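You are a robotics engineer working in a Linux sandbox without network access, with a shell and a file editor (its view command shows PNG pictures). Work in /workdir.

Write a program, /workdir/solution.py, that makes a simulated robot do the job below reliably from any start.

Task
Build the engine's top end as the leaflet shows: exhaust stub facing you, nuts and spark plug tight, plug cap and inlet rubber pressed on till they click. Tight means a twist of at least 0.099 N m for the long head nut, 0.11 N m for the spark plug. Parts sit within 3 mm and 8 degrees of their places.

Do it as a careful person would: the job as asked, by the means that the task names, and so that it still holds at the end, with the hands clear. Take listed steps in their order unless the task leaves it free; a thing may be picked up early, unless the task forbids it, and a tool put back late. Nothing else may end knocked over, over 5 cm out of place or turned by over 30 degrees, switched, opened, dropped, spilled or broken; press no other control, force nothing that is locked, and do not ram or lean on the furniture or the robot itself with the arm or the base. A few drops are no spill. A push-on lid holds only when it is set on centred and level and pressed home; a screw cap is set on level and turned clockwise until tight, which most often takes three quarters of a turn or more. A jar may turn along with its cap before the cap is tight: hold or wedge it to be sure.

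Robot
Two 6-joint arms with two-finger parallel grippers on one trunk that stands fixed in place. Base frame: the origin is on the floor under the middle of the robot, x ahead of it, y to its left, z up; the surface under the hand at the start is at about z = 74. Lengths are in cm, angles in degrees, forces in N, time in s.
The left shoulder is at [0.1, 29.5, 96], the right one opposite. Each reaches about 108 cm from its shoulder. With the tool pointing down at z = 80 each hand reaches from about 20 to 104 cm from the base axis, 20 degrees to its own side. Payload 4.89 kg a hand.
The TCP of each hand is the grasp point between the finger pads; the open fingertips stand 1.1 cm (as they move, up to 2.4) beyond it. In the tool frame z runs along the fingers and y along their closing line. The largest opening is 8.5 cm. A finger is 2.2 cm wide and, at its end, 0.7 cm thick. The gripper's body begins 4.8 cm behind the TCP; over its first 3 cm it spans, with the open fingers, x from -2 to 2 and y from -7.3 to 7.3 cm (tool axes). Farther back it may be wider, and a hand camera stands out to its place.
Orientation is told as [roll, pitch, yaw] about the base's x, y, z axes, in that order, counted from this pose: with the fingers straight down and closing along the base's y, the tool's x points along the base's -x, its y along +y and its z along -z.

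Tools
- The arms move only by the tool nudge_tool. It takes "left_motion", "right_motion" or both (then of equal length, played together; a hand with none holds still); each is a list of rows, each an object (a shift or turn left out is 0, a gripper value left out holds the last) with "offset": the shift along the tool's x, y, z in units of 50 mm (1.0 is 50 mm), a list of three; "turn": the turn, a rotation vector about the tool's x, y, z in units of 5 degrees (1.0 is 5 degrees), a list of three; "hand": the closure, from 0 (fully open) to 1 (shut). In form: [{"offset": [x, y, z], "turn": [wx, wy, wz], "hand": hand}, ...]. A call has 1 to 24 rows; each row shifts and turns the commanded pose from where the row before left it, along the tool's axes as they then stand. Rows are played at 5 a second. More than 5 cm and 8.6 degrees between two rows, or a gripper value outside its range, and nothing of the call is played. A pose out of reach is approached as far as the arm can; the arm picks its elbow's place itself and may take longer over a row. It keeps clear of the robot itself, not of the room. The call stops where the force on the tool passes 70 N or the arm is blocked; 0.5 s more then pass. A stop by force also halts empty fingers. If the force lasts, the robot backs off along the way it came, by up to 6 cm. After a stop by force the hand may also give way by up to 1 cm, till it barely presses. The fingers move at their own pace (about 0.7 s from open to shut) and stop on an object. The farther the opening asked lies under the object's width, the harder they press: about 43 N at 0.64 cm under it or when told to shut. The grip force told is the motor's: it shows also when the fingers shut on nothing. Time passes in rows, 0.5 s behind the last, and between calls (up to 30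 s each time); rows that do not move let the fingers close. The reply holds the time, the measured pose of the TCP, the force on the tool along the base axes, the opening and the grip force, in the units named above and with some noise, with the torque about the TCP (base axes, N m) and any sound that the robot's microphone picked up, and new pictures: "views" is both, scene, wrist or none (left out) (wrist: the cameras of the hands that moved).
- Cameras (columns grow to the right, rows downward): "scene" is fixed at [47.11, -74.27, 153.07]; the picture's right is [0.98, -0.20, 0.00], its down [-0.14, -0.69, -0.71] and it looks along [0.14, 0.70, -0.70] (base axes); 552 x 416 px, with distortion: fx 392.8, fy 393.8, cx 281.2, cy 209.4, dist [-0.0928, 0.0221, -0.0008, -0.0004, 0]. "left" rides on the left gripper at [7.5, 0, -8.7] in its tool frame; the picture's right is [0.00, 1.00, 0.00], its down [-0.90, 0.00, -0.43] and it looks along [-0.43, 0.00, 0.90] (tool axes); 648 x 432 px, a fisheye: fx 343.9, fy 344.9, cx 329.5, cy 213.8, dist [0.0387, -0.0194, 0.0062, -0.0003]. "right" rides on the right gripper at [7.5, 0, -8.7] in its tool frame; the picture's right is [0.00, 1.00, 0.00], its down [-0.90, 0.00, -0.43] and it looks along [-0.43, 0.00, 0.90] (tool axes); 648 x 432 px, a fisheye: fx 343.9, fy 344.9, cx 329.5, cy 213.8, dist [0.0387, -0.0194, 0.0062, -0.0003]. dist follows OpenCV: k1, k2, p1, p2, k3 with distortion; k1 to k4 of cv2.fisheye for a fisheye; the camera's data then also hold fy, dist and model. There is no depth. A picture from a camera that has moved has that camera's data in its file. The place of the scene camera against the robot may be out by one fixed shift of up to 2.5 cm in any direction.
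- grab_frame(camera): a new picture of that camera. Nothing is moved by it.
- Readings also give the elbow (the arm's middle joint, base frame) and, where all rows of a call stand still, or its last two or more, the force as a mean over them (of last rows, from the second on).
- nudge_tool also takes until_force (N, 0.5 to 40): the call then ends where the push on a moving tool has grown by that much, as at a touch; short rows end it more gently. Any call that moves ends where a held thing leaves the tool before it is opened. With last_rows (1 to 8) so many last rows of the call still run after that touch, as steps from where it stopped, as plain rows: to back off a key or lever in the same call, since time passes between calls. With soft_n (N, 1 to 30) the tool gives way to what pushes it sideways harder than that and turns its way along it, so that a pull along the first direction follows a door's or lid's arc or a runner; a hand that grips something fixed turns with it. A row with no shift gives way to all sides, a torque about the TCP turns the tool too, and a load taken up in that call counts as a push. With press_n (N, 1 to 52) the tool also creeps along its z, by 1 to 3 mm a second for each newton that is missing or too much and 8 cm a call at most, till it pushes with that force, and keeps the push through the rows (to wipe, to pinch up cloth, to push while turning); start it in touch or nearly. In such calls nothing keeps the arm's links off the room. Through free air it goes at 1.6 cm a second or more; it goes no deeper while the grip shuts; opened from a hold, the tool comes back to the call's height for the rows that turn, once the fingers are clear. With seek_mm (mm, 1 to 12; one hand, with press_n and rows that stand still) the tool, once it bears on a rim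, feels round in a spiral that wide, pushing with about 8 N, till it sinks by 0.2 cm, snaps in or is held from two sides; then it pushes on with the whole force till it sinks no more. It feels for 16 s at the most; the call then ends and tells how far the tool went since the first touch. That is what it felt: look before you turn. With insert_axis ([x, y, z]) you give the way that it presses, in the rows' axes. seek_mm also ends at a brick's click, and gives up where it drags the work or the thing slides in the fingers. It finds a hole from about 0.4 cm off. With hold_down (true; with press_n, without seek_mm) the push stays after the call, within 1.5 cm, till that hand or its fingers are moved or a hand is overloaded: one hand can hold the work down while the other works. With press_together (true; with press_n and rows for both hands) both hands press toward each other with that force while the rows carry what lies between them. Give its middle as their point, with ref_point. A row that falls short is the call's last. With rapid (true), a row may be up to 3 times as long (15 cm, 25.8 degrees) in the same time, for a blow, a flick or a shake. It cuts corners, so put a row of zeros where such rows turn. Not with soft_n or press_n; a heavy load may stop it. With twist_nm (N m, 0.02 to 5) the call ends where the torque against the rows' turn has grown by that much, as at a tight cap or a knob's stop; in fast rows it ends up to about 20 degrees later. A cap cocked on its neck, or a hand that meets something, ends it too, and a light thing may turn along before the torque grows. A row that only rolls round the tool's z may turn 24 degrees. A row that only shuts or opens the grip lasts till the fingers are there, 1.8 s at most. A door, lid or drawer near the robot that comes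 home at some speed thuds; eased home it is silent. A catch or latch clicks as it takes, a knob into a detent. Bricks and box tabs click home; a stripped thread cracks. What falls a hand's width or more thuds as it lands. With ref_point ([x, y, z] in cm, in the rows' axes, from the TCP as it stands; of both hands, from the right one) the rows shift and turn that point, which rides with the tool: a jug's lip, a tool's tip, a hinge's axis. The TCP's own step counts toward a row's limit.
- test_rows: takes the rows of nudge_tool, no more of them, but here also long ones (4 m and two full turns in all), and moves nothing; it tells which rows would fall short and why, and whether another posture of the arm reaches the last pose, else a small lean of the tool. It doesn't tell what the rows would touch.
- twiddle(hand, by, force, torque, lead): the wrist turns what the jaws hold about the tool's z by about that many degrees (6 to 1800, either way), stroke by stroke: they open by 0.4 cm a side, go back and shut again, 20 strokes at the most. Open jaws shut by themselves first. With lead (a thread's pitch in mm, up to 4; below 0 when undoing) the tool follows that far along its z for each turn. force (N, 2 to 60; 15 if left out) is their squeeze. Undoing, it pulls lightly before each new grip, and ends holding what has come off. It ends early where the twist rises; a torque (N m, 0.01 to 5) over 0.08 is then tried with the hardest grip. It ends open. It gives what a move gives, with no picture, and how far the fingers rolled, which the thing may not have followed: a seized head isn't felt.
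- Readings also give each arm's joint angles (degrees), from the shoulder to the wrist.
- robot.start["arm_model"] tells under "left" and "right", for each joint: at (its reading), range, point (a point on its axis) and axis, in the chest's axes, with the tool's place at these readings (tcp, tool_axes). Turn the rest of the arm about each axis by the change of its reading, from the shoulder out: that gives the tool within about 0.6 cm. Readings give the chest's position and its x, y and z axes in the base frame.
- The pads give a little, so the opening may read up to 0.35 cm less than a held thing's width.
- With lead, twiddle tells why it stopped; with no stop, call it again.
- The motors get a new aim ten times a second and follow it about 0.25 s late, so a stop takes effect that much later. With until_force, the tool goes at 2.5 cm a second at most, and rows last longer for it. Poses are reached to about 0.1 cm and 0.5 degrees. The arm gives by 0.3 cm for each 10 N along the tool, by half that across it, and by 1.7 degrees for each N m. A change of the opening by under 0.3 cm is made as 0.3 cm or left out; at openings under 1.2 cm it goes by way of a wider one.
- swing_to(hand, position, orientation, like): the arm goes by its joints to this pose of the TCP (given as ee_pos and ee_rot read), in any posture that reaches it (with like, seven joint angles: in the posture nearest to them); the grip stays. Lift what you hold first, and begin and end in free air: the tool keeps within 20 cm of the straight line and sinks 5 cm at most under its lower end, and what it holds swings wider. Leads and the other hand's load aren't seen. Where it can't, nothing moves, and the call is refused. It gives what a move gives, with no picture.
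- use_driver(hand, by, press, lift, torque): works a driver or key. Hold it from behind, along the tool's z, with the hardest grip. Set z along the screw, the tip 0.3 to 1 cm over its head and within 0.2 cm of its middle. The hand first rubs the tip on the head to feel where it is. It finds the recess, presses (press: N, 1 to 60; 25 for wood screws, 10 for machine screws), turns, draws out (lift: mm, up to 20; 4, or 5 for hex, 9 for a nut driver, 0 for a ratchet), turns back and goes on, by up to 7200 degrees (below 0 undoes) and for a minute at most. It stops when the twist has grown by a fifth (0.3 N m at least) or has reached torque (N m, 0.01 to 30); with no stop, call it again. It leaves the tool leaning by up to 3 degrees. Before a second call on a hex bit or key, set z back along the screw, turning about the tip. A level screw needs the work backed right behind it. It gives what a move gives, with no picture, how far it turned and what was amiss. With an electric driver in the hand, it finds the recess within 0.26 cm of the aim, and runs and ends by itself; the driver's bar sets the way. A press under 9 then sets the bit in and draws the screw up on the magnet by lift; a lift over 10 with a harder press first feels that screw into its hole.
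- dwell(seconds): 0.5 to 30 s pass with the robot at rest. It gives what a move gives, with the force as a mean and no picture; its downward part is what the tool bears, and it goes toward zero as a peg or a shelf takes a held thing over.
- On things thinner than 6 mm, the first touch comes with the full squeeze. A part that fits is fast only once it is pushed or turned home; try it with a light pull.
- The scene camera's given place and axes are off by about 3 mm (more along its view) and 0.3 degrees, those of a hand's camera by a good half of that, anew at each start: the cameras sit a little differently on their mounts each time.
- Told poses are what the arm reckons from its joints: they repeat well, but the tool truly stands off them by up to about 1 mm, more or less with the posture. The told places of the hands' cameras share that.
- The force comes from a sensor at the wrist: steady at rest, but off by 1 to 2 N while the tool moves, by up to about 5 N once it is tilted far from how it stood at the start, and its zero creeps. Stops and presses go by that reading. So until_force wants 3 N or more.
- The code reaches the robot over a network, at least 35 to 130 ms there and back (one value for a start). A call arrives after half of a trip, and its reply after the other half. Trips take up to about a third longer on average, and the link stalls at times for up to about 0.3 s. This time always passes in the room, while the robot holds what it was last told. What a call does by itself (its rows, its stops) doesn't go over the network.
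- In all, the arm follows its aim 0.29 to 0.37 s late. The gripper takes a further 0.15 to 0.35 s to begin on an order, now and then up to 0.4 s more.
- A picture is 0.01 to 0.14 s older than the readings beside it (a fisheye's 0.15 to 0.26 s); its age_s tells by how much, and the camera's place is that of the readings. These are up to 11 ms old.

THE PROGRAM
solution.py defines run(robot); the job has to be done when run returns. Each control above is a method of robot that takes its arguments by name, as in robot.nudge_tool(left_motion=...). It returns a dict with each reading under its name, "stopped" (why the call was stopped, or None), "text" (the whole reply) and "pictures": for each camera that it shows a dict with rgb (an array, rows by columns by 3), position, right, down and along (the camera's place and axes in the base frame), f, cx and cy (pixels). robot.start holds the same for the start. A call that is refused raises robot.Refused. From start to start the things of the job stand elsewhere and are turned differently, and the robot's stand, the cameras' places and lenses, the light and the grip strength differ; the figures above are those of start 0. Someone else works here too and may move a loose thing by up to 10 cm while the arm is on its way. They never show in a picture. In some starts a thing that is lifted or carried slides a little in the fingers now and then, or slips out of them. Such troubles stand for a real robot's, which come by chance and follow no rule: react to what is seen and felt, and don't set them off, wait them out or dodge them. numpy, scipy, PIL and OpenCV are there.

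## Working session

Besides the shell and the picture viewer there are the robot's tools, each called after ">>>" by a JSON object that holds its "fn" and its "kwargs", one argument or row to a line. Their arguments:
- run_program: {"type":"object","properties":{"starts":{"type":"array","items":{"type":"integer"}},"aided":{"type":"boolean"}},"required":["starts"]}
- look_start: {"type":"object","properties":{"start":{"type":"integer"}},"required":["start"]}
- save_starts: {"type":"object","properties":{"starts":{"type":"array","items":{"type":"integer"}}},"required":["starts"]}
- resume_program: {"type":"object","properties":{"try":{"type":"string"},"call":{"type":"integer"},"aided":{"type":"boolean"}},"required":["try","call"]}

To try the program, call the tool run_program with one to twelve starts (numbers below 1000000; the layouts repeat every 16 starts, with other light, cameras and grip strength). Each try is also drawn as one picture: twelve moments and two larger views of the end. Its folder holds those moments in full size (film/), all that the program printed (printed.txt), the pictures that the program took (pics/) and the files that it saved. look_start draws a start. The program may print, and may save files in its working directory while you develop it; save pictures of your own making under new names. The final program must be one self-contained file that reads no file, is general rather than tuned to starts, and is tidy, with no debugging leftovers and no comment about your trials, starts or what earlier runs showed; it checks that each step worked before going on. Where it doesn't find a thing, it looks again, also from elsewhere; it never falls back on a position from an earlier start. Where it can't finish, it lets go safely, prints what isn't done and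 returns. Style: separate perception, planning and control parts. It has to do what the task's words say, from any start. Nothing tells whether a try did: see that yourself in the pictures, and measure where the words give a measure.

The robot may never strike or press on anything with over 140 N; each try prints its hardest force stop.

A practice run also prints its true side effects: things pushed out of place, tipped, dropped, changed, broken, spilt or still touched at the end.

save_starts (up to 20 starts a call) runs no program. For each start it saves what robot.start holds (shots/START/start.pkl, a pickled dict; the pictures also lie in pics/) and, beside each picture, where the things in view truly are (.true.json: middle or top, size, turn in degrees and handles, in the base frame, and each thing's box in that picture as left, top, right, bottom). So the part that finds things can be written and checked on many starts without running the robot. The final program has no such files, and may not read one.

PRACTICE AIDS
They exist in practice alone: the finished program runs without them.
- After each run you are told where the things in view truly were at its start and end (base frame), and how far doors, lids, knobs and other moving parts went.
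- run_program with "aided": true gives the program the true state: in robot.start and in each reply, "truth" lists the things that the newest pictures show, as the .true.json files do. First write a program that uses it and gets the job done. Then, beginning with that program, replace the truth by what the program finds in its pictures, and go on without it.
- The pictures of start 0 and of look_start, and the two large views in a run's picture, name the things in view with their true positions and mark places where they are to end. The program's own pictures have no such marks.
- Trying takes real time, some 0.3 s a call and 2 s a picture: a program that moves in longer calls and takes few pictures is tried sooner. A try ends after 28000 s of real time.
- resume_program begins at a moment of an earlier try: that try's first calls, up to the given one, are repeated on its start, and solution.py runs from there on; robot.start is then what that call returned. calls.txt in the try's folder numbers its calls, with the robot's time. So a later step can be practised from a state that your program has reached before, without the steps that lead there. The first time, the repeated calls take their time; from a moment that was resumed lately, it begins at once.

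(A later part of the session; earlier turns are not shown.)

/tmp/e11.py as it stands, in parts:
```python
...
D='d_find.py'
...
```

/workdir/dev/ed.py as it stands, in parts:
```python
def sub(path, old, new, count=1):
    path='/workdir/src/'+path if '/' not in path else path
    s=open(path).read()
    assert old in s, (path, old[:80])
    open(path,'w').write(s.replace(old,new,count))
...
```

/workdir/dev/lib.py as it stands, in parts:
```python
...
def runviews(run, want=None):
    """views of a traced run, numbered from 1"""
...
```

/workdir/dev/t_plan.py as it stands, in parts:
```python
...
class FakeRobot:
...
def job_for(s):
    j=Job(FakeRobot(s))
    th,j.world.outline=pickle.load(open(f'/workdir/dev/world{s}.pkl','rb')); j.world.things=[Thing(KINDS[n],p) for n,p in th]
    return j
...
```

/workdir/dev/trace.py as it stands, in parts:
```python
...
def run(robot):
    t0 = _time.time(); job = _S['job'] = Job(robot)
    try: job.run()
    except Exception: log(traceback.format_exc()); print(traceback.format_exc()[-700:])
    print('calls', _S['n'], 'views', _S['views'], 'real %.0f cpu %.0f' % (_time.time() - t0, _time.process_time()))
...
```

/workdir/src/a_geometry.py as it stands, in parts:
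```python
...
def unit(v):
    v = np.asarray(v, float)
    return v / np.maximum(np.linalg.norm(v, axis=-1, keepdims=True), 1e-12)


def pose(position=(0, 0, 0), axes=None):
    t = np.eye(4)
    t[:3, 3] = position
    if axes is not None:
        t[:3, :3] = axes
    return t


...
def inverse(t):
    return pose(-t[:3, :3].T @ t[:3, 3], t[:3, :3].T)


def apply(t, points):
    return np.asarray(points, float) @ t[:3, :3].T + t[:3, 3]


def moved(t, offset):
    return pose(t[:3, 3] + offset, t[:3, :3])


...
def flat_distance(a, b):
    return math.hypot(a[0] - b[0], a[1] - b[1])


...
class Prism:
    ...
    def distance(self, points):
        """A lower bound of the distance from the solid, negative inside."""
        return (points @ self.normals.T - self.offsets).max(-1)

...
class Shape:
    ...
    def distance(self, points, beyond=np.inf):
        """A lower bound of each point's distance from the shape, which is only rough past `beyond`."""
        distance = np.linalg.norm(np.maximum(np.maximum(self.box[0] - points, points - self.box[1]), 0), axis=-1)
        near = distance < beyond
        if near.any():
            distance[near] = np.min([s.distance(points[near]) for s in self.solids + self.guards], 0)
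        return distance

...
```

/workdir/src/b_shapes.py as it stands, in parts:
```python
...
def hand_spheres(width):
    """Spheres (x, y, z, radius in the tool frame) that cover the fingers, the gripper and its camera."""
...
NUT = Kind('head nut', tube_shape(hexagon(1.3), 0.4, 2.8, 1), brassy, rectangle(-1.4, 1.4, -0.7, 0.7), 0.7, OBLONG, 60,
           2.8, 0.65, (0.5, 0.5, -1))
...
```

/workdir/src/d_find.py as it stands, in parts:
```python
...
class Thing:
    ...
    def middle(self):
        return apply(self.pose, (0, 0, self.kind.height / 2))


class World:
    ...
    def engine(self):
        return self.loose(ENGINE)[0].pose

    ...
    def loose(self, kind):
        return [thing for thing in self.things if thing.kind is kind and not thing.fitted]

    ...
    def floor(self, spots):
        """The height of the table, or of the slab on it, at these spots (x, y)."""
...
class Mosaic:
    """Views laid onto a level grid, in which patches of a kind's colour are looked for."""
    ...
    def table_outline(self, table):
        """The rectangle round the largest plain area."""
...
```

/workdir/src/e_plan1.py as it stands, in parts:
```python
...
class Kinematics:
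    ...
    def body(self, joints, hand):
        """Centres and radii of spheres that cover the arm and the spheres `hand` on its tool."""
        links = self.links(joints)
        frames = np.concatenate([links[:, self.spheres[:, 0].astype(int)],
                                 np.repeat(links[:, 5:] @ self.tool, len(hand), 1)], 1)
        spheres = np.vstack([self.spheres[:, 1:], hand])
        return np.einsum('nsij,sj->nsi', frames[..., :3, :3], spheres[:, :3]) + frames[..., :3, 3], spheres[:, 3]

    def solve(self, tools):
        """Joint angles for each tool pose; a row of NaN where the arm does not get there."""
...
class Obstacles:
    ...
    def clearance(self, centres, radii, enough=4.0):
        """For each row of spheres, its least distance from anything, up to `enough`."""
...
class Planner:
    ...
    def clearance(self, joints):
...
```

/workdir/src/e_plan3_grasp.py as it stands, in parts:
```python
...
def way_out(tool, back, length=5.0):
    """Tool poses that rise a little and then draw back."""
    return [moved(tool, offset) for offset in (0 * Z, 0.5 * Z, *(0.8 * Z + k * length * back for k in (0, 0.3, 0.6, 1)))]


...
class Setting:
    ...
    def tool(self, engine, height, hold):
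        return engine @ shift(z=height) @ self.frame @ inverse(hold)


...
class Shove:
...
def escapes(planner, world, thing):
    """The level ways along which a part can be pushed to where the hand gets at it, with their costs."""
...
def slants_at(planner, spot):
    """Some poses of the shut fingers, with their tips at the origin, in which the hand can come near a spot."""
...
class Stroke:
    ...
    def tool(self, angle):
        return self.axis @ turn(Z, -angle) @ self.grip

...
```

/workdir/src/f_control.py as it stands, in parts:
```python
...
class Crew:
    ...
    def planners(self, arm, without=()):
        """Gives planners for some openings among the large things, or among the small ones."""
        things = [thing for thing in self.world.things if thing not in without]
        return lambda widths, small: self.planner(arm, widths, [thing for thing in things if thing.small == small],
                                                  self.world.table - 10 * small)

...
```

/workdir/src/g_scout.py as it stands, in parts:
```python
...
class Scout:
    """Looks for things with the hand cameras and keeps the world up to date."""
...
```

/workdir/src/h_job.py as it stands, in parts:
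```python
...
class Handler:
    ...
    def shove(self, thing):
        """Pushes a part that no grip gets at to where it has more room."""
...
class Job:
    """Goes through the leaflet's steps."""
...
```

```bash
cd /workdir; cat dev/lib.py dev/t_shove.py dev/t_close.py dev/show.py dev/mkresume.py; sed -n 1,30p dev/ed.py
```

```text
import glob, pickle, sys
sys.path.insert(0,'/workdir')
for _f in sorted(glob.glob('/workdir/src/*.py')):
    exec(compile(open(_f).read(), _f, 'exec'))
from mont import montage
np.set_printoptions(precision=3,suppress=True,linewidth=170)
def told_axes(p): 
    u,_,vt=np.linalg.svd(np.array([p['right'],p['down'],p['along']]).T); return u@vt
def mkview(p, tcp, w, mount=None):
    R=told_axes(p)@CAMERA_MOUNT[:3,:3].T
    tool=pose(tcp,R)
    return View(p, tool@(CAMERA_MOUNT if mount is None else mount), tool, w)
def startview(s,c,mount=None):
    d=pickle.load(open(f'/workdir/shots/{s}/start.pkl','rb'))
    return mkview(d['pictures'][c], d[c+'_ee_pos'], d[c+'_width'], mount)
def overlay(view, pts_list, zoom=4, pad=15, gamma=1.0, centre=None, half=None, flip=True):
    """pts_list: list of world point arrays"""
    uvs=[view.project(p) for p in pts_list]
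    allp=np.vstack(uvs) if uvs else None
    if centre is None:
        lo=np.maximum(allp.min(0)-pad,0).astype(int); hi=np.minimum(allp.max(0)+pad,view.size).astype(int)
    else:
        c=view.project(np.array(centre,float)) if len(centre)==3 else np.array(centre)
        lo=np.maximum(c-half,0).astype(int); hi=np.minimum(c+half,view.size).astype(int)
    if (hi-lo).min()<2: return np.zeros((10,10,3),np.uint8)
    im=((view.rgb[lo[1]:hi[1],lo[0]:hi[0],::-1]/255)**gamma*255).astype(np.uint8)
    im=cv2.resize(im,None,fx=zoom,fy=zoom,interpolation=cv2.INTER_CUBIC)
    for uv,col in zip(uvs,itertools.cycle([(0,0,255),(0,255,0),(255,0,255),(255,255,0),(0,255,255)])):
        for q in uv:
            q=((q-lo+0.5)*zoom-0.5)
            if np.abs(q).max()<5000: cv2.circle(im,(int(round(q[0]*4)),int(round(q[1]*4))),4,col,-1,cv2.LINE_AA,2)
    return np.ascontiguousarray(im[::-1,::-1]) if flip else im
def drawfit(f, place, zoom=4, **kw):
    out=[]
    for v in f.views:
        p=f.edges(v,place)[0]
        if len(p): out.append(overlay(v,[apply(v.tool@place if f.riding else place,p)],zoom,**kw))
    return out
def save(ims,cols=2,name='a'):
    cv2.imwrite(f'/workdir/v/{name}.png',montage(ims,cols))
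def calib(p,tcp):
    v=mkview(p,tcp,8.53); f=EdgeFitter(open_pad_edges(),[v],riding=True,hand=False)
    g=np.array([[x,y,z] for x in np.arange(-.5,.51,.05) for y in np.arange(-.5,.51,.05) for z in (-.4,-.2,0,.2,.4)])
    r=f.refine(f.search([np.eye(4)],g,1.0)[0][1],[.3,.3,.3,.15,.15,.15],reaches=(3,2,2,1.5),about=CAMERA_MOUNT[:3,3])
    return inverse(r.pose)@CAMERA_MOUNT
def loadviews(path):
    P=pickle.load(open(path,'rb')); M={}
    for n,p in P.items():
        if p['side'] not in M and p['w']>8.4: M[p['side']]=calib(p,p['tcp'])
    return {n:mkview(p,p['tcp'],p['w'],M[p['side']]) for n,p in P.items()}
def tri(obs,flip=True):
    A=np.zeros((3,3));b=np.zeros(3)
    for v,uv in obs:
        r=v.rays(np.array([647-uv[0],431-uv[1]] if flip else uv,float));M=np.eye(3)-np.outer(r,r);A+=M;b+=M@v.eye
    return np.linalg.solve(A,b)
def ortho(v,frame,half,res=0.02,grid=1.0,gamma=1.0):
    """frame x -> up in image, y -> left"""
    g=np.arange(half,-half,-res); G=np.stack(np.meshgrid(g,g,indexing='ij'),-1); G=np.dstack([G,np.zeros(G.shape[:2])])
    uv=v.project(apply(frame,G)).astype(np.float32)
    im=cv2.remap(v.rgb,uv,None,cv2.INTER_CUBIC)[...,::-1]; im=np.ascontiguousarray(((np.clip(im,0,255)/255)**gamma*255).astype(np.uint8))
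    if grid:
        for a in np.arange(-int(half),half,grid):
            for b in np.arange(-int(half),half,grid):
                cv2.circle(im,(int(round((half-b)/res)),int(round((half-a)/res))),2 if (a==0 or b==0) else 1,(0,0,255),-1)
    return im
def fitdims(make,q,views,place,freedom,steps=6,fixed=(),reach=(3,3,2,2,1.5,1.5),**kw):
    q=dict(q); names=[k for k in q if k not in fixed]
    for it in range(steps):
        sh=make(**q); f=EdgeFitter(sh,views,**kw); r=f.refine(place,freedom,reaches=(reach[it],)*2); place=r.pose
        from scipy.spatial import cKDTree
        alts=[]
        for k in names:
            s2=make(**{**q,k:q[k]+1e-4})
            if len(s2.points)!=len(sh.points): s2=make(**{**q,k:q[k]-1e-4}); alts.append((sh.points-s2.points)/1e-4)
            else: alts.append((s2.points-sh.points)/1e-4)
        tree=cKDTree(sh.points); A=[];D=[];W=[]
        fr=np.maximum(freedom,1e-4)*np.r_[1,1,1,np.radians([1,1,1])]
        for v in views:
            p,n,t=f.edges(v,place)
            if not len(p): continue
            idx=tree.query(p)[1]; w=apply(place,p); uv=v.project(w); d,st=f.match(v,uv,n,t,reach[it])
            S=np.stack([np.sum((v.project(w+1e-3*e)-uv)*n,1)*1e3 for e in (X,Y,Z)],1)
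            A.append(np.c_[np.stack([np.sum(S*(a[idx]@place[:3,:3].T),1) for a in alts],1),S,np.cross(w-place[:3,3],S)]);D.append(d);W.append(st**2/(st**2+36))
        A=np.vstack(A);D=np.concatenate(D);W=np.concatenate(W);x=np.zeros(A.shape[1]);pr=np.diag(np.r_[np.full(len(names),4.0),fr**-2.0])
        for _ in range(5):
            w=W/(1+((D-A@x)/(0.4*reach[it]))**2)**2; H=(A.T*w)@A+pr; x=np.linalg.solve(H,(A.T*w)@D)
        for k,dx in zip(names,x): q[k]+=dx
        x=x[len(names):]; place=pose(place[:3,3]+x[:3],Rotation.from_rotvec(x[3:]).as_matrix()@place[:3,:3])
    sd=np.sqrt(np.diag(np.linalg.inv(H)))
    print(' '.join(f'{k}={q[k]:.3f}({s:.2f})' for k,s in zip(names,sd)),'| at',place[:3,3],'yaw %.2f'%heading(place[:3,0]),'z',place[:3,2],'support %.2f'%r.support)
    return q,place,EdgeFitter(make(**q),views,**kw)
def loadshots(run):
    P=pickle.load(open(f'/workdir/runs/{run}/shots.pkl','rb'))
    return {n:View(p,p['camera'],p['tool'],p['width']) for n,p in P.items()}
def raw(v,flip=True,scale=1.0,crop=None):
    im=v.rgb[...,::-1].astype(np.uint8)
    if crop: im=im[crop[1]:crop[3],crop[0]:crop[2]]
    if flip: im=im[::-1,::-1]
    return cv2.resize(np.ascontiguousarray(im),None,fx=scale,fy=scale,interpolation=cv2.INTER_AREA if scale<1 else cv2.INTER_CUBIC)
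import json
SURVEYS={int(p.split('start')[1]):p.split('/')[-1] for p in sorted(glob.glob('/workdir/runs/01[67]_start*'))}
def truth(s):
    T={}
    for f in glob.glob(f'/workdir/shots/{s}/pics/*.true.json'):
        for t in json.load(open(f))['things']: T[(t['name'],tuple(t['centre']))]=t
    return list(T.values())
def survey_views(s):
    P=pickle.load(open(f'/workdir/runs/{SURVEYS[s]}/shots.pkl','rb')); out=[]
    for side in ('left','right'):
        vs=[View(p,p['camera'],p['tool'],p['width']) for n,p in P.items() if n.startswith(side)]
        m=measure_mount(vs); out+=[View(p,p['tool']@m,p['tool'],p['width']) for n,p in P.items() if n.startswith(side)]
    return out
NAMES={'green base gasket':GREEN,'copper head gasket':COPPER,'cylinder barrel':BARREL,'cylinder head':HEAD,'dowel sleeve':DOWEL,'head washer':WASHER,'long head nut':NUT,'spark plug':PLUG,'red plug cap':CAP,'inlet rubber':RUBBER,'gasket rest':RACK,'leaflet':LEAFLET}
_SV={}
def cached_survey(s):
    if not _SV: _SV.update(pickle.load(open('/workdir/dev/surveys.pkl','rb')))
    return [View(*a) for a in _SV[s][0]], _SV[s][1]
KINDS={k.name:k for k in STOCK}
def runviews(run, want=None):
    """views of a traced run, numbered from 1"""
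    out={}; n=0
    with open(glob.glob(f'/workdir/runs/{run}*')[0]+'/views.pkl','rb') as f:
        while True:
            try: d=pickle.load(f)
            except (EOFError,pickle.UnpicklingError): break
            n+=1
            if want is not None and n not in want:
                if n>max(want): break
                continue
            v=View(dict(d,rgb=cv2.imdecode(d['jpg'],1)),d['camera'],d['tool'],d['width']); v.n=n; v.side=d['side']
            v.world=World(74.0); v.world.things=[Thing(KINDS[k],p,fitted=f_) for k,p,f_ in d.get('world',[])]
            v.load=(KINDS[d['load'][0]],d['load'][1]) if 'load' in d else None
            out[n]=v
    return out
src=open('/workdir/dev/t_cover.py').read(); exec(src[:src.rindex("if __name__")])
for s,xy in ((1,(86.2,3.9)),(27,(82.3,-3.6)),(5,(78.4,-1.9))):
    j=built(s,1); w=j.world; t=min(w.loose(NUT),key=lambda t:flat_distance(t.middle,xy))
    if s==1: t.pose=pose((86.4,3.7,75.05))@turn(Z,-12)@turn(Y,110)@shift(z=-1.4)
    for arm in j.crew.arms:

        t0=time.time(); S=shoves_for(j.crew.planners(arm,[t]),w,t,arm.joints)
        print('  ',arm.side,len(S),'%.0fs'%(time.time()-t0))
        for x in S[:3]: print('     %.2f'%x.cost,x.sweep.round(1),'z',x.tool[:3,2].round(2),'y',x.tool[:3,1].round(2),'tip',(apply(x.tool,(0,0,2.42))-t.middle).round(1),x.back.round(1))
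import time
exec(open('/workdir/dev/lib.py').read())
def close(run,ns,kind,near=None,draw=2):
    V=runviews(run,set(ns)); vs=[V[n] for n in ns]; w=vs[0].world
    aim=vs[0].eye+vs[0].camera[:3,2]*(vs[0].eye[2]-75)/-vs[0].camera[2,2]
    t=min(w.loose(kind),key=lambda t:flat_distance(t.middle,near or aim)); w.things.remove(t); t0=time.time()
    m=Mosaic(vs,t.middle[:2]-17,t.middle[:2]+17,74); F=detect(kind,m,w,3,t.middle)
    print(run,ns,kind.name,t.middle.round(1),'%.0fs'%(time.time()-t0),'; '.join('%s z%.2f c%.2f s%.2f %s'%(f.middle.round(1),f.pose[2,2],f.contrast,f.support,'SURE'*int(is_sure(f))) for f in F))
    return drawfit(EdgeFitter(kind.shape,vs,kind.tint,w.relief()),F[0].pose,2 if not kind.radius and kind is not WASHER else 5)[:draw] if F else []
if __name__=='__main__':
    ims=[]
    for a in (('021_start36',(39,40),GREEN),('021_start45',(37,38),GREEN),('021_start34',(160,161),PLUG),('021_start34',(25,26),DOWEL),('021_start34',(25,26,27,28),DOWEL)): ims+=close(*a)
    save(ims,5)
exec(open('/workdir/dev/lib.py').read())
ns=list(map(int,sys.argv[2].split(','))); V=runviews(sys.argv[1],set(ns)); sc=float(sys.argv[3]) if len(sys.argv)>3 else 0.75
crop=tuple(map(int,sys.argv[4].split(','))) if len(sys.argv)>4 else None
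ims=[]
for n in ns:
    im=raw(V[n],scale=sc,crop=crop); cv2.putText(im,str(n),(4,16),0,0.55,(0,0,255),2); ims.append(im)
save(ims,min(len(ims),max(1,1500//ims[0].shape[1])))
"""mkresume.py RUN VIEW script.py : builds solution.py that goes on from that view's grab_frame call"""
exec(open('/workdir/dev/lib.py').read())
import os, base64, subprocess
run, n, script = sys.argv[1], int(sys.argv[2]), sys.argv[3]
folder = glob.glob(f'/workdir/runs/{run}*')[0]; s = int(folder.split('start')[1])
V = runviews(run); total = len(V); V = {k: v for k, v in V.items() if k <= n}
grabs = [l.split()[0] for l in open(folder + '/calls.txt') if 'grab_frame' in l][-total:]
st = pickle.load(open(f'/workdir/shots/{s}/start.pkl', 'rb'))
v = V[n]
mounts = {w.side: (inverse(w.tool) @ w.camera).tolist() for w in V.values()}
first = runviews([r for r in sorted(os.listdir('/workdir/runs')) if r.endswith('start%d' % s) and os.path.exists('/workdir/runs/%s/views.pkl' % r)][0], set(range(1, 60)))
mounts = {**{w.side: (inverse(w.tool) @ w.camera).tolist() for w in list(first.values())[10:]}, **mounts}
middle = v.world.engine[:3, 3]
outline = Mosaic(list(first.values())[:10], *(middle[:2] + Scout.AREA), 74.0).table_outline(74.0); print('outline', outline.round(0).tolist())
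state = dict(outline=outline, start={k: st[k] for k in ('arm_model', 'chest position', 'chest axes')}, mounts=mounts, side=v.side,
             things=[(t.kind.name, t.pose.tolist(), t.fitted) for t in v.world.things], load=v.load and (v.load[0].name, v.load[1].tolist()))
open('/workdir/dev/_state.py', 'w').write('\nSTATE = %r\n' % json.loads(json.dumps(state, default=lambda a: np.asarray(a).tolist())) + '''
def resumed(robot):
    robot.start.update(STATE['start']); job = _S['job'] = Job(robot); kinds = {k.name: k for k in STOCK}
    job.world.things = [Thing(kinds[k], np.array(p), 0.5, 0.8, f) for k, p, f in STATE['things']]
    for arm in job.crew.arms: arm.mount = np.array(STATE['mounts'][arm.side])
    job.scout.surveys = 1; job.world.outline = np.array(STATE['outline'], np.float32)
    for t in job.world.things:
        if t.fitted: job.steps.pop(0)
    return job, job.crew.arms[STATE['side'] == 'right']
def truth(name):
    return [t for t in _S['truth'] if name in t['name']]
_call2 = Link.call
def call2(self, name, **kw):
    r = _call2(self, name, **kw)
    if r.get('truth'): _S['truth'] = r['truth']['things'] if isinstance(r['truth'], dict) else r['truth']
    return r
Link.call = call2
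''')
subprocess.run(['python3', '/workdir/build.py', '/workdir/dev/trace.py', '/workdir/dev/_state.py', script])
print('resume', folder.split('/')[-1], 'call', grabs[n - 1])
def sub(path, old, new, count=1):
    path='/workdir/src/'+path if '/' not in path else path
    s=open(path).read()
    assert old in s, (path, old[:80])
    open(path,'w').write(s.replace(old,new,count))
def between(path, start, end, new):
    path='/workdir/src/'+path if '/' not in path else path
    s=open(path).read(); a=s.index(start); b=s.index(end,a+1) if end else len(s)
    open(path,'w').write(s[:a]+new+s[b:])
```

```bash
cd /workdir; sed -n '/^1056 /,/^1100 /p' runs/029_start49/log.txt | cut -c1-200 | head -30; echo; sed -n '/^1360 /,/^1410 /p' runs/029_start49/log.txt | cut -c1-220 | head -24; grep -n "70 N\|force limit\|passed" runs/029_start49/log.txt | cut -c1-250 | head; cat dev/t_cover.py | head -30
```

```text
1056 2689.7    . l 5  [ 76.57   6.   105.6 ] w 2.4 g 0.1 F [-0.5 -0.4  0.6] Tz -0.02 hardest press of base, trunk or arm so far: 80 N
1056 2689.7 done screw None
1056 2689.7 RESULT head nut  ok
1056 2689.7 ==== head nut (2.9, -2.9)
1056 2689.7 plan left NONE
1057 2700.5    . l 24  [84.7  23.11 90.22] w 2.4 g 0.1 F [-1.7 -1.1  1.9] Tz 0.16 hardest press of base, trunk or arm so far: 80 N
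1058 2704.4    . l 12  [88.45 10.17 80.75] w 8.52 g 0.0 F [-1.7 -1.1  2.5] Tz 0.15 hardest press of base, trunk or arm so far: 80 N
1060 2705.4 TRUE [76.6, 5.9, 97.8] t0
1061 2712.3    . l 24  [86.1  16.72 85.54] w 8.52 g 0.0 F [-1.5 -1.1  2.4] Tz 0.15 hardest press of base, trunk or arm so far: 80 N
1062 2716.9    . l 20  [85.88  8.47 82.69] w 8.52 g 0.0 F [-1.8 -1.4  2.3] Tz 0.17 hardest press of base, trunk or arm so far: 80 N
1064 2718.0 detect head nut v[230, 231]: [86.05  3.45 75.23] c0.74 s0.87 z0.54
1064 2718.0 plan left NONE
1064 2718.0 -- shove [86.05  3.45 75.23]
1064 2718.0 SETBACK neither hand gets to the part
1064 2718.0 plan right cost 0.47 lean 30 open 2.8 direct True
1065 2748.3    . l 24  [ 49.52  44.86 111.91] w 8.52 g 0.0 F [-0.9 -0.5  0.6] Tz -0.01 hardest press of base, trunk or arm so far: 80 N
1066 2749.8    . l 4  [ 44.03  46.11 112.02] w 8.52 g 0.1 F [-1.  -0.5  0.4] Tz 0.0 hardest press of base, trunk or arm so far: 80 N
1067 2754.3    . r 14  [ 63.72 -49.82  83.53] w 8.52 g 0.0 F [ 1.1 -0.2  0.2] Tz 0.04 hardest press of base, trunk or arm so far: 80 N
1070 2759.3    . r 15  [ 65.09 -47.45  83.5 ] w 8.52 g 0.0 F [ 1.1 -0.8 -0.4] Tz -0.05 hardest press of base, trunk or arm so far: 80 N
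1072 2760.3 detect head nut v[232, 233]: [ 62.89 -47.79  74.59] c0.72 s0.79 z-0.00
1072 2760.3 plan right cost 0.39 lean 30 open 2.8 direct True
1072 2760.3 -- pick [ 62.89 -47.79  74.59] z-0.00
1073 2768.8    . r 18  [ 64.24 -47.08  82.58] w 2.87 g 0.0 F [ 1.6 -0.8 -0.7] Tz -0.1 hardest press of base, trunk or arm so far: 80 N
1075 2769.9 again v234 s0.95/0.79 d[ 0.01 -0.01 -0.  ]
1076 2771.2    . r 3  [ 64.24 -47.06  78.73] w 2.87 g 0.1 F [ 1.2 -0.6 -0.4] Tz -0.06 hardest press of base, trunk or arm so far: 80 N
1077 2773.3    . r 7 {'until_force': 5} [ 64.24 -47.07  76.72] w 2.87 g 0.0 F [ 1.3 -0.7 -0.5] Tz -0.08 hardest press of base, trunk or arm so far: 80 N
1078 2775.0    . r 2  [ 64.26 -47.08  76.73] w 1.48 g 43.6 F [ 1.3 -0.9 -0.4] Tz -0.08 hardest press of base, trunk or arm so far: 80 N
1080 2777.9    . r 6  [ 64.25 -47.07  82.58] w 1.48 g 43.6 F [ 1.2 -0.7 -0.9] Tz -0.07 hardest press of base, trunk or arm so far: 80 N
1082 2778.9 held v235 s0.88 n149 d[-0.02 -0.01 -0.  ] a0.1
1083 2785.3    . r 24  [ 82.4   -2.15 102.68] w 1.48 g 43.8 F [ 1.4  0.1 -1. ] Tz 0.2 hardest press of base, trunk or arm so far: 80 N

1360 3814.3    . l 5  [ 79.41   3.04 105.47] w 3.37 g 0.0 F [-0.8  0.   0.6] Tz -0.02 hardest press of base, trunk or arm so far: 80 N
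1360 3814.3 done screw None
1360 3814.3 RESULT spark plug dropped ok
1360 3814.3 ==== plug cap (0.0, 0.0)
1360 3814.3 plan right cost 1.24 lean 41 open 3.4 direct True
1361 3819.8    . l 21  [ 43.89  46.06 112.12] w 3.37 g 0.1 F [-0.7 -0.3  1.5] Tz 0.01 hardest press of base, trunk or arm so far: 80 N
1362 3825.8    . r 21  [ 82.22 -21.24  82.49] w 8.52 g 0.1 F [ 0.5 -0.5  0.2] Tz 0.01 hardest press of base, trunk or arm so far: 80 N
1365 3831.8    . r 20  [ 82.76 -19.91  83.38] w 8.52 g 0.0 F [ 0.9 -0.7 -0.4] Tz 0.0 hardest press of base, trunk or arm so far: 80 N
1367 3832.9 detect plug cap v[274, 275]: [ 83.13 -15.87  75.05] c0.77 s0.41 z0.00
1368 3839.3    . r 15  [ 79.85 -14.59  89.43] w 8.52 g 0.1 F [ 0.1 -0.9  0. ] Tz 0.0 hardest press of base, trunk or arm so far: 80 N
1371 3846.3    . r 22  [ 80.33 -28.76  81.8 ] w 8.52 g 0.1 F [ 1.1  0.2 -0.8] Tz 0.13 hardest press of base, trunk or arm so far: 80 N
1373 3847.3 detect plug cap v[276, 277]: [ 83.28 -15.94  75.56] c0.76 s0.83 z0.26
1373 3847.3 plan right cost 0.28 lean 15 open 3.4 direct True
1373 3847.3 -- pick [ 83.28 -15.94  75.56] z0.26
1374 3860.8    . r 24  [ 80.74 -21.57  83.92] w 3.43 g 0.1 F [ 0.7 -0.8  0. ] Tz 0.04 hardest press of base, trunk or arm so far: 80 N
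1375 3864.7    . r 16  [ 82.34 -17.73  83.23] w 3.43 g 0.0 F [ 0.4 -0.9  0. ] Tz -0.01 hardest press of base, trunk or arm so far: 80 N
1377 3865.7 again v278 s0.82/0.83 d[-0.03 -0.07  0.  ]
1378 3867.3    . r 3  [ 82.77 -17.    79.57] w 3.43 g 0.1 F [ 0.5 -0.9  0. ] Tz -0.01 hardest press of base, trunk or arm so far: 80 N
1379 3869.3    . r 7 {'until_force': 5} [ 82.94 -16.69  78.31] w 3.43 g 0.3 F [ 0.6 -0.3  1.5] Tz -0.02 hardest press of base, trunk or arm so far: 80 N | stopped in row 7 (right hand): TOUCH
1380 3870.7    . r 4 {'until_force': 5} [ 82.95 -16.7   78.3 ] w 3.43 g 0.2 F [ 0.9 -0.5  1.7] Tz -0.01 hardest press of base, trunk or arm so far: 80 N | stopped in row 4 (right hand): TOUCH
1381 3872.6    . r 6  [ 82.26 -17.94  83.14] w 3.43 g 0.1 F [ 0.7 -0.7 -0.1] Tz -0.01 hardest press of base, trunk or arm so far: 80 N
1381 3872.6 SETBACK the fingers met something on their way down
1381 3872.6 plan right cost 0.59 lean 5 open 3.4 direct True
1382 3877.9    . r 9  [ 81.24 -15.07  84.44] w 8.48 g 0.1 F [ 0.7 -0.9  0.1] Tz 0.0 hardest press of base, trunk or arm so far: 80 N
151: 207  436.9    . r 8 {'press_n': 52} [82.57 -0.17 91.42] w 0.83 g 22.9 F [-2.6 -2.8  1.6] Tz 0.05 stopped in row 7 (right hand): the force on the tool passed its limit at 70 N (the readings are from after the stop); the commanded pose is now the 
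src=open('/workdir/dev/t_plan.py').read(); exec(src[:src.index("if __name__")])
def built(s,head=True):
    j=job_for(s); w=j.world
    if head:
        w.things=[t for t in w.things if t.kind not in (BARREL,HEAD,GREEN,COPPER,RUBBER,DOWEL,WASHER)]
        w.things+=[Thing(BARREL,w.engine@shift(z=14),fitted=True),Thing(HEAD,w.engine@shift(z=21),fitted=True),Thing(RUBBER,w.engine@shift(*SPIGOT,12),fitted=True)]
        w.things+=[Thing(NUT,w.engine@shift(*st,22.4),fitted=True) for st in STUDS[:3]]
    return j
if __name__=='__main__':
  place=[p for p in LEAFLET_STEPS if p.kind is NUT][3]
  for s,xy in ((27,(82.3,-3.6)),(1,(86.2,3.9)),(5,(78.4,-1.9))):
    for head in (0,1):
        j=built(s,head); t=min(j.world.loose(NUT),key=lambda t:flat_distance(t.middle,xy)); t0=time.time()
        arm,grips,direct=j.plan(t,place)
        print(s,head,arm.side,len(grips),direct,[(round(g.cost,2),g.span,g.tool[:3,2].round(2)) for g in grips[:2]],'%.0fs'%(time.time()-t0))
```

```bash
cd /workdir; grep -l "hardest press" runs/*/log.txt; for f in $(grep -l "hardest press" runs/*/log.txt); do n=$(grep -n -m1 "hardest press" $f | cut -d: -f1); echo $f; sed -n "$((n-4)),$((n+1))p" $f | cut -c1-230; done; sed -n 143,153p runs/029_start49/log.txt | cut -c1-200
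```

```text
runs/029_start49/log.txt
runs/029_start49/log.txt
 508 1085.4 plan left cost 2.04 lean 26 open 3.0 direct True
 508 1085.4 -- pick [ 71.44 -21.03  75.77] z1.00
 509 1091.8    . l 14  [ 71.35 -18.34  83.18] w 3.04 g 0.0 F [-0.7 -0.7  0.9] Tz 0.08 
 511 1092.9 again v99 s0.95/0.77 d[ 0.01 -0.01 -0.  ]
 512 1094.3    . l 3  [ 71.52 -19.96  80.33] w 3.04 g 0.0 F [-0.7 -0.5  1.9] Tz 0.08 the left forearm leant on something, up to 44 N | hardest press of base, trunk or arm so far: 34 N
 513 1095.3    . l 2  [ 71.31 -20.13  79.73] w 3.04 g 0.0 F [-0.6 -0.6  1.5] Tz 0.08 the left forearm leant on something, up to 44 N | hardest press of base, trunk or arm so far: 35 N
 196  411.4 engine v40 s0.62 n608 d[0.01 0.08 0.  ] y0.00
 198  414.9    . r 7 {'until_force': 5} [82.46 -0.04 90.89] w 2.6 g 0.0 F [ 0.8  0.1 -0.5] Tz 0.05 
 199  416.6    . r 2  [82.47 -0.05 90.92] w 1.21 g 43.3 F [ 1.3  0.  -0.5] Tz 0.06 
 200  424.5    . r 4 {'press_n': 14, 'seek_mm': 2} [82.41 -0.07 90.74] w 1.21 g 43.4 F [2.  0.5 1. ] Tz 0.05 the right tool went since the first touch: [-0.05, -0.01, -0.17] | stopped in row 4 (right 
 201  426.0    . r 2  [82.41 -0.07 90.74] w 2.57 g 0.0 F [ 1.2 -0.1 -0.1] Tz 0.06 
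 204  430.4    . r 2  [82.5  -0.05 92.2 ] w 0.77 g 22.4 F [ 0.8 -0.4  0.1] Tz -0.02 
 205  432.7    . r 8 {'press_n': 30} [82.5  -0.08 92.2 ] w 0.77 g 21.8 F [-4.1 -1.5 29.9] Tz 0.06 
 206  435.0    . r 8 {'press_n': 40} [82.49 -0.08 92.2 ] w 0.77 g 21.7 F [-4.9 -1.  40.3] Tz 0.06 
 207  436.9    . r 8 {'press_n': 52} [82.57 -0.17 91.42] w 0.83 g 22.9 F [-2.6 -2.8  1.6] Tz 0.05 stopped in row 7 (right hand): the force on the tool passed its limit at 70 N (the readings are from a
 208  438.8    . r 2  [82.57 -0.17 91.42] w 2.57 g 0.1 F [ 0.9 -0.2  0.3] Tz 0.04 
 209  440.5 done seat_dowel None
```

```bash
cd /workdir; sed -n '/^ 500 /,/^ 520 /p' runs/029_start49/log.txt | cut -c1-250 | tail -16; cat dev/t_plan.py | head -24; cat > dev/t_a.py <<'E'
src=open('/workdir/dev/t_plan.py').read(); exec(src[:src.index("if __name__")])
j=job_for(49); v=runviews('029_start49',{99})[99]; j.world.things=v.world.things
arm=j.crew.arms[0]
for tcp in (v.tool[:3,3],(71.52,-19.96,80.33),(71.31,-20.13,79.73)):
    q=arm.kinematics.solve(pose(tcp,v.tool[:3,:3])); c,r=arm.kinematics.body(q,hand_spheres(3)[-6:]); c=c[0]
    print(q.round(0), v.tool[:3,2].round(2))
    for t in j.world.things:
        d=t.kind.shape.distance(apply(inverse(t.pose),c))-r
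        if d.min()<5: print('  ',t.kind.name,d.min().round(2),d.argmin(),c[d.argmin()].round(1),r[d.argmin()])
    o=j.crew.arms[1]; c2,r2=o.kinematics.body(o.parked,hand_spheres(8.5)[-6:]); D=np.linalg.norm(c[:,None]-c2[0][None],axis=2)-r[:,None]-r2; print('   other',D.min().round(1),np.unravel_index(D.argmin(),D.shape))
print(np.c_[c,r].round(1)); print(j.world.engine[:3,3])
E
OMP_NUM_THREADS=1 python3 dev/t_a.py
```

```text
 508 1085.4 detect washer v[97, 98]: [ 71.44 -21.03  75.77] c0.38 s0.77 z1.00
 508 1085.4 plan left cost 2.04 lean 26 open 3.0 direct True
 508 1085.4 -- pick [ 71.44 -21.03  75.77] z1.00
 509 1091.8    . l 14  [ 71.35 -18.34  83.18] w 3.04 g 0.0 F [-0.7 -0.7  0.9] Tz 0.08 
 511 1092.9 again v99 s0.95/0.77 d[ 0.01 -0.01 -0.  ]
 512 1094.3    . l 3  [ 71.52 -19.96  80.33] w 3.04 g 0.0 F [-0.7 -0.5  1.9] Tz 0.08 the left forearm leant on something, up to 44 N | hardest press of base, trunk or arm so far: 34 N
 513 1095.3    . l 2  [ 71.31 -20.13  79.73] w 3.04 g 0.0 F [-0.6 -0.6  1.5] Tz 0.08 the left forearm leant on something, up to 44 N | hardest press of base, trunk or arm so far: 35 N
 514 1096.4    . l 2  [ 71.29 -20.12  79.69] w 3.04 g 0.0 F [-0.8 -0.9  1.4] Tz 0.09 the left forearm leant on something, up to 23 N | hardest press of base, trunk or arm so far: 35 N
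 515 1097.5    . l 2  [ 71.18 -20.32  79.75] w 3.04 g 0.1 F [-0.7 -0.8  1.3] Tz 0.06 the left forearm leant on something, up to 30 N | hardest press of base, trunk or arm so far: 35 N
 516 1100.6    . l 7 {'until_force': 5} [ 70.36 -20.5   79.81] w 3.04 g 0.1 F [-0.7 -0.8  1.1] Tz 0.07 the left forearm leant on something, up to 81 N | hardest press of base, trunk or arm so far: 80 N | stopped in row 6 (left hand): the arm was bloc
 517 1103.9    . l 8 {'until_force': 5} [ 70.16 -20.42  79.25] w 3.04 g 0.1 F [-0.9 -0.7  1.1] Tz 0.09 the left forearm leant on something, up to 79 N | hardest press of base, trunk or arm so far: 80 N | stopped in row 7 (left hand): the arm was bloc
 518 1105.6    . l 5  [ 71.45 -18.32  83.19] w 3.04 g 0.1 F [-0.7 -0.9  1.5] Tz 0.07 the left forearm leant on something, up to 45 N | hardest press of base, trunk or arm so far: 80 N
 518 1105.6 SETBACK the fingers met something on their way down
 518 1105.6 plan right cost 2.11 lean 14 open 3.0 direct True
 519 1115.3    . l 24  [ 53.85  39.16 112.01] w 3.04 g 0.1 F [ 0.4 -0.2  0.5] Tz 0.02 hardest press of base, trunk or arm so far: 80 N
 520 1117.1    . l 6  [ 43.97  46.19 111.95] w 3.04 g 0.1 F [-0.5 -0.1  0.6] Tz 0.0 hardest press of base, trunk or arm so far: 80 N
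import time
exec(open('/workdir/dev/lib.py').read())
KINDS={k.name:k for k in STOCK}
class FakeRobot:
    class Refused(Exception): pass
    def __init__(self,s): self.start=pickle.load(open(f'/workdir/shots/{s}/start.pkl','rb'))
def job_for(s):
    j=Job(FakeRobot(s))
    th,j.world.outline=pickle.load(open(f'/workdir/dev/world{s}.pkl','rb')); j.world.things=[Thing(KINDS[n],p) for n,p in th]
    return j
if __name__=='__main__':
  for s in map(int,sys.argv[1:]):
    j=job_for(s); w=j.world; out=[]; T0=time.time()
    for place in LEAFLET_STEPS:
        c=w.loose(place.kind)
        if not c: out.append(place.kind.name[:4]+':none'); continue
        t=c[0]; t0=time.time(); arm,grips,direct=j.plan(t,place)
        txt=f"{place.kind.name[:6]}:{arm.side[0]}"+('%.1f/%d'%(grips[0].cost,angle_between(grips[0].tool[:3,2],-Z)) if grips else 'NOGRIP')+('' if direct else ' INDIRECT')
        w.things.remove(t); f=Thing(place.kind,w.engine@shift(*place.spot,place.seat),fitted=True); w.things.append(f)
        try:
            if place.kind is DOWEL: a,o=j.crew.best_arm(lambda arm: clear_grips(j.crew.planners(arm,[f]),seated_grips(f),arm.joints)); txt+=f'+{a.side[0]}%.1f'%o[0].cost
            if place.kind in (RUBBER,CAP): a,o=j.crew.best_arm(lambda arm: pushes_for(j.crew.planners(arm,[f]),f,arm.joints)); txt+=f'+{a.side[0]}%.1f'%o[0].cost
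            if place.kind in THREADS:
                a,o=j.crew.best_arm(lambda arm: strokes_for(j.crew.planners(arm,[f]),f.pose,THREADS[place.kind],arm.joints)); txt+=f'+{a.side[0]}%.1f/%d/%d'%(o[0].cost,angle_between(o[0].grip[:3,2],-Z),o[0].sweep)Traceback (most recent call last):
  File "/workdir/dev/t_a.py", line 2, in <module>
    j=job_for(49); v=runviews('029_start49',{99})[99]; j.world.things=v.world.things
  File "<string>", line 9, in job_for
FileNotFoundError: [Errno 2] No such file or directory: '/workdir/dev/world49.pkl'
```

```bash
cd /workdir; python3 - <<'E'
exec(open('dev/ed.py').read())
sub('dev/t_plan.py',"def job_for(s):","""def job_at(run,n):
    s=int(run.split('start')[1]); j=Job(FakeRobot(s)); V=runviews(run,set(range(1,11))|{n}); v=V[n]; j.world.things=v.world.things
    j.world.outline=Mosaic([V[k] for k in range(1,11)],*(v.world.engine[:2,3]+Scout.AREA),74.0).table_outline(74.0)
    for a in j.crew.arms:
        q=a.kinematics.solve(v.tool)[0] if a.side==v.side else a.parked; full=np.array(j.crew.link.readings[a.side+'_joint angles'],float); full[a.kinematics.real]=q; j.crew.link.readings[a.side+'_joint angles']=full
    return j,v
def job_for(s):""")
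sub('dev/t_a.py',"j=job_for(49); v=runviews('029_start49',{99})[99]; j.world.things=v.world.things","j,v=job_at('029_start49',99)")
E
OMP_NUM_THREADS=1 python3 dev/t_a.py; python3 dev/show.py 029_start49 99 0.7; ls runs/029_start49 runs/029_start49/film
```

```text
[[ 28.  57.  58. 128.  67. 121.]] [ 0.01 -0.44 -0.9 ]
   crankcase 2.51 10 [ 68.5   8.1 102.6] 5.5
   inlet rubber 3.61 21 [ 71.3 -11.9  96.2] 4.2
   barrel 2.27 10 [ 68.5   8.1 102.6] 5.5
   copper gasket 2.07 10 [ 68.5   8.1 102.6] 5.5
   head 0.81 10 [ 68.5   8.1 102.6] 5.5
   washer 1.98 10 [ 68.5   8.1 102.6] 5.5
   other 32.0 (np.int64(2), np.int64(0))
[[ 29.  61.  55. 130.  67. 122.]] [ 0.01 -0.44 -0.9 ]
   crankcase 1.76 10 [69.   6.6 99.7] 5.5
   inlet rubber 3.61 22 [ 71.4 -12.2  96. ] 4.2
   barrel 0.24 10 [69.   6.6 99.7] 5.5
   copper gasket 1.05 10 [69.   6.6 99.7] 5.5
   head 0.24 10 [69.   6.6 99.7] 5.5
   washer 1.26 10 [69.   6.6 99.7] 5.5
   other 31.4 (np.int64(2), np.int64(0))
[[ 29.  61.  56. 130.  67. 122.]] [ 0.01 -0.44 -0.9 ]
   crankcase 1.89 10 [68.8  6.4 99.1] 5.5
   inlet rubber 3.88 22 [ 71.2 -12.4  95.4] 4.2
   dowel 4.65 10 [68.8  6.4 99.1] 5.5
   barrel 0.4 10 [68.8  6.4 99.1] 5.5
   copper gasket 1.2 10 [68.8  6.4 99.1] 5.5
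   head 0.4 10 [68.8  6.4 99.1] 5.5
   washer 1.39 10 [68.8  6.4 99.1] 5.5
   other 31.3 (np.int64(2), np.int64(0))
[[ 15.4  20.6 106.3   7. ]
 [ 23.4  16.  111.5   7. ]
 [ 31.5  11.3 116.6   7. ]
 [ 38.2  23.4 116.6   5.5]
 [ 42.5  20.9 114.1   5.5]
 [ 46.9  18.5 111.6   5.5]
 [ 51.3  16.1 109.1   5.5]
 [ 55.7  13.7 106.6   5.5]
 [ 60.   11.2 104.1   5.5]
 [ 64.4   8.8 101.6   5.5]
 [ 68.8   6.4  99.1   5.5]
 [ 66.6   2.5  99.1   4.6]
 [ 64.5  -1.4  99.1   4.6]
 [ 60.8  -3.7  98.5   4.6]
 [ 63.5  -5.2  99.3   4.6]
 [ 66.   -6.6 100.    4.6]
 [ 68.6  -8.  100.7   4.6]
 [ 71.1  -8.5 103.4   4.6]
 [ 71.2  -9.9 100.5   4.6]
 [ 71.2 -11.3  97.7   4.6]
 [ 71.2 -15.2  89.8   4. ]
 [ 71.2 -13.7  92.7   4.2]
 [ 71.2 -12.4  95.4   4.2]
 [ 71.3 -12.2  87.    2. ]
 [ 71.2 -19.5  91.1   2. ]
 [ 71.2 -22.9  91.9   2.4]]
[79.486  2.928 74.   ]
runs/029_start49:
calls.txt
film
film.png
log.txt
pics
printed.txt
solution.py
views.pkl

runs/029_start49/film:
00_0s.png
01_113s.png
02_189s.png
03_370s.png
04_711s.png
05_1019s.png
06_1401s.png
07_1733s.png
08_2370s.png
09_3268s.png
10_3624s.png
11_4141s.png
```

```bash
cd /workdir; python3 dev/show.py 029_start49 230,231 1.6 180,80,480,330; cat > dev/t_a.py <<'E'
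src=open('/workdir/dev/t_plan.py').read(); exec(src[:src.index("if __name__")])
j,v=job_at('029_start49',232); w=j.world
t=min(w.loose(NUT),key=lambda t:flat_distance(t.middle,(86,3.4))); print((inverse(w.engine)@t.pose).round(2))
for arm in j.crew.arms:
    p=j.crew.planners(arm,[t])((0.0,),False)
    print(arm.side,'escapes',[(round(c,2),x.round(1)[:2]) for c,x in escapes(p,w,t)],'slants',len(slants_at(p,t.middle+Z)))
E
OMP_NUM_THREADS=1 python3 dev/t_a.py
```

```text
[[ 0.14 -0.54 -0.83  7.72]
 [ 0.88  0.45 -0.14  0.74]
 [ 0.45 -0.72  0.54  0.48]
 [ 0.    0.    0.    1.  ]]
left escapes [(-0.4, array([8., 0.])), (-0.4, array([7.4, 3.1])), (-0.98, array([5.7, 5.7])), (-0.97, array([ 4.6, 11.1])), (-0.75, array([ 0., 12.])), (-0.97, array([-4.6, 11.1])), (-0.2, array([ 7.4, -3.1]))] slants 49
right escapes [(-0.2, array([8., 0.])), (-0.2, array([-0., -8.])), (-0.71, array([  4.6, -11.1])), (-0.35, array([ 8.5, -8.5])), (-0.2, array([ 7.4, -3.1]))] slants 9
```

View /workdir/v/a.png

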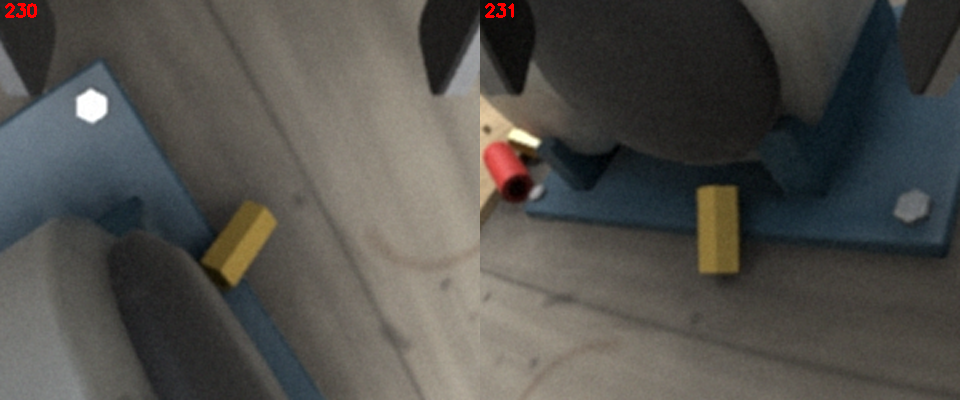

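```bash
cd /workdir; cat > dev/t_a.py <<'E'
src=open('/workdir/dev/t_plan.py').read(); exec(src[:src.index("if __name__")])
j,v=job_at('029_start49',232); w=j.world
thing=t=min(w.loose(NUT),key=lambda t:flat_distance(t.middle,(86,3.4))); world=w
arm=j.crew.arms[0]
planner=j.crew.planners(arm,[t])((0.0,),False); hand=hand_spheres(0.0)
bottom = max(apply(thing.pose, thing.kind.shape.corners)[:, 2].min(), float(world.floor(thing.middle))) + 0.2
print('bottom',bottom, w.floor(thing.middle))
ways, distances, options = escapes(planner, world, thing), np.arange(12, 0, -0.4), []
S=slants_at(planner, thing.middle + Z)
for tool in S[::4]: print(tool[:3,2].round(2),tool[:3,1].round(2))
for tool in S:
    centres = apply(tool, hand[:, :3])
    tip = np.r_[thing.middle[:2], bottom - (centres[:, 2] - hand[:, 3]).min()]
    for (cost, way), aside in itertools.product(ways, (0, -0.7, 0.7,1.4,-1.4) if tip[2] < bottom + 0.9 else ()):
        tips = tip + aside * unit(np.cross(Z, way)) - np.outer(distances, unit(way))
        touching = (thing.kind.shape.distance(apply(inverse(thing.pose), tips[:, None] + centres), 3) - hand[:, 3]).min(1) < 0.2
        if touching.any() and not touching[0]:
            options.append(Shove(moved(tool, tips[np.argmax(touching) - 1]), way, Z, cost + 1 + tool[2, 2] + abs(aside)))
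rooms = planner.clearance(planner.kinematics.solve([shove.tool for shove in options]))
print(len(options),np.isfinite(rooms).sum(),(rooms>-0.5).sum(),(rooms>0).sum(),np.sort(rooms)[-10:])
E
OMP_NUM_THREADS=1 python3 dev/t_a.py
```

```text
bottom 74.2 74.0
[-0.23 -0.41 -0.88] [ 0.28  0.84 -0.46]
[-0.16 -0.44 -0.88] [-0.3  -0.83  0.47]
[-0.29 -0.5  -0.82] [-0.25 -0.79  0.56]
[-0.2  -0.54 -0.82] [-0.28 -0.77  0.57]
[-0.23 -0.63 -0.74] [ 0.69 -0.65  0.33]
[-0.12 -0.66 -0.74] [ 0.3   0.69 -0.66]
[-0.26 -0.71 -0.66] [ 0.22  0.62 -0.75]
[-0.26 -0.71 -0.66] [-0.22 -0.62  0.75]
[-0.13 -0.74 -0.66] [ 0.28  0.61 -0.74]
[-0.13 -0.74 -0.66] [-0.39  0.65 -0.65]
[-0.28 -0.78 -0.56] [ 0.46 -0.62  0.64]
[-0.28 -0.78 -0.56] [-0.89  0.43 -0.14]
[-0.14 -0.82 -0.56] [-0.69  0.49 -0.53]
1092 1031 130 70 [0.199 0.199 0.199 0.199 0.199 0.199 0.199 0.199 0.199 0.2  ]
```

```bash
cd /workdir; cat >> dev/t_a.py <<'E'
options = sorted(itertools.compress(options, rooms > 0), key=lambda shove: shove.cost)[:600]
options = [replace(shove, back=back) for shove in options for back in (Z, -shove.tool[:3, 2])]
W=[way_out(shove.tool, shove.back)[::-1] + shove.way for shove in options]
R=np.array([planner.clearance(planner.kinematics.solve(x)) for x in W])
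o=np.argsort(-R.min(1))
for i in o[:12]: s=options[i]; print('%.2f'%s.cost,s.sweep.round(0)[:2],s.tool[:3,2].round(2),(apply(s.tool,(0,0,2.42))-t.middle).round(1),R[i].round(1))
E
OMP_NUM_THREADS=1 python3 dev/t_a.py | tail -12
```

```text
0.90 [ 0. 12.] [-0.23 -0.63 -0.74] [ 1.4 -2.8 -0.1] [ 2.4  1.9  1.1  0.4  0.4  0.2  0.2  0.2  0.2  0.2  0.2 -0.   0.   0.2  0.4  1.5  3. ]
0.90 [ 0. 12.] [-0.23 -0.63 -0.74] [ 1.4 -2.8 -0.1] [ 1.2  0.8  0.6  0.4  0.4  0.2  0.2  0.2  0.2  0.2  0.2 -0.   0.   0.2  1.   2.3  3.3]
0.90 [ 0. 12.] [-0.23 -0.63 -0.74] [ 1.4 -2.8 -0.2] [ 2.4  1.9  1.4  0.7  0.7  0.2  0.2  0.2  0.2  0.2  0.2 -0.1 -0.   0.   0.4  1.5  3. ]
0.90 [ 0. 12.] [-0.23 -0.63 -0.74] [ 1.4 -2.8 -0.2] [ 0.7  0.7  0.7  0.7  0.7  0.2  0.2  0.2  0.2  0.2  0.2 -0.1 -0.   0.   1.1  2.3  3.3]
0.68 [-5. 11.] [-0.23 -0.63 -0.74] [ 2.4 -2.1 -0.1] [ 2.2  1.7  1.3  1.   0.7  0.2  0.2  0.2  0.2 -0.2 -0.1  0.1  0.4  0.4  1.4  2.3  2.9]
0.68 [-5. 11.] [-0.23 -0.63 -0.74] [ 2.4 -2.1 -0.2] [ 1.9  1.9  1.9  1.   0.7  0.2  0.2  0.2  0.2 -0.1 -0.2 -0.1  0.4  0.4  1.5  2.3  3. ]
0.61 [-5. 11.] [-0.2  -0.54 -0.82] [ 2.4 -2.1 -0.3] [ 2.9  2.4  1.6  1.   0.7  0.2  0.2  0.2  0.2 -0.1 -0.2  0.1  0.4  0.4  0.7  1.8  3.4]
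0.61 [-5. 11.] [-0.2  -0.54 -0.82] [ 2.4 -2.1 -0.3] [ 1.8  1.3  1.1  1.   0.7  0.2  0.2  0.2  0.2 -0.1 -0.2  0.1  0.4  0.4  1.4  2.3  2.7]
0.20 [ 0. 12.] [-0.23 -0.63 -0.74] [ 0.7 -3.6 -0.5] [ 2.2  1.8  0.8  0.   0.   0.   0.   0.2  0.2  0.1 -0.  -0.3 -0.1  0.2  0.7  1.5  3. ]
0.20 [ 0. 12.] [-0.23 -0.63 -0.74] [ 0.7 -3.6 -0.5] [ 0.5  0.3  0.3  0.   0.   0.   0.   0.2  0.2  0.1 -0.  -0.3 -0.1  0.2  1.1  2.3  2.8]
-0.02 [-5. 11.] [-0.23 -0.63 -0.74] [ 1.7 -2.3 -0.1] [ 2.7  2.2  1.5  0.7  0.7  0.2  0.2  0.2  0.1 -0.3 -0.3  0.2  0.6  0.7  0.7  1.5  3. ]
-0.02 [-5. 11.] [-0.23 -0.63 -0.74] [ 1.7 -2.3 -0.1] [ 1.6  1.1  1.   0.7  0.7  0.2  0.2  0.2  0.1 -0.3 -0.3  0.2  0.6  0.7  1.6  2.3  2.6]
```

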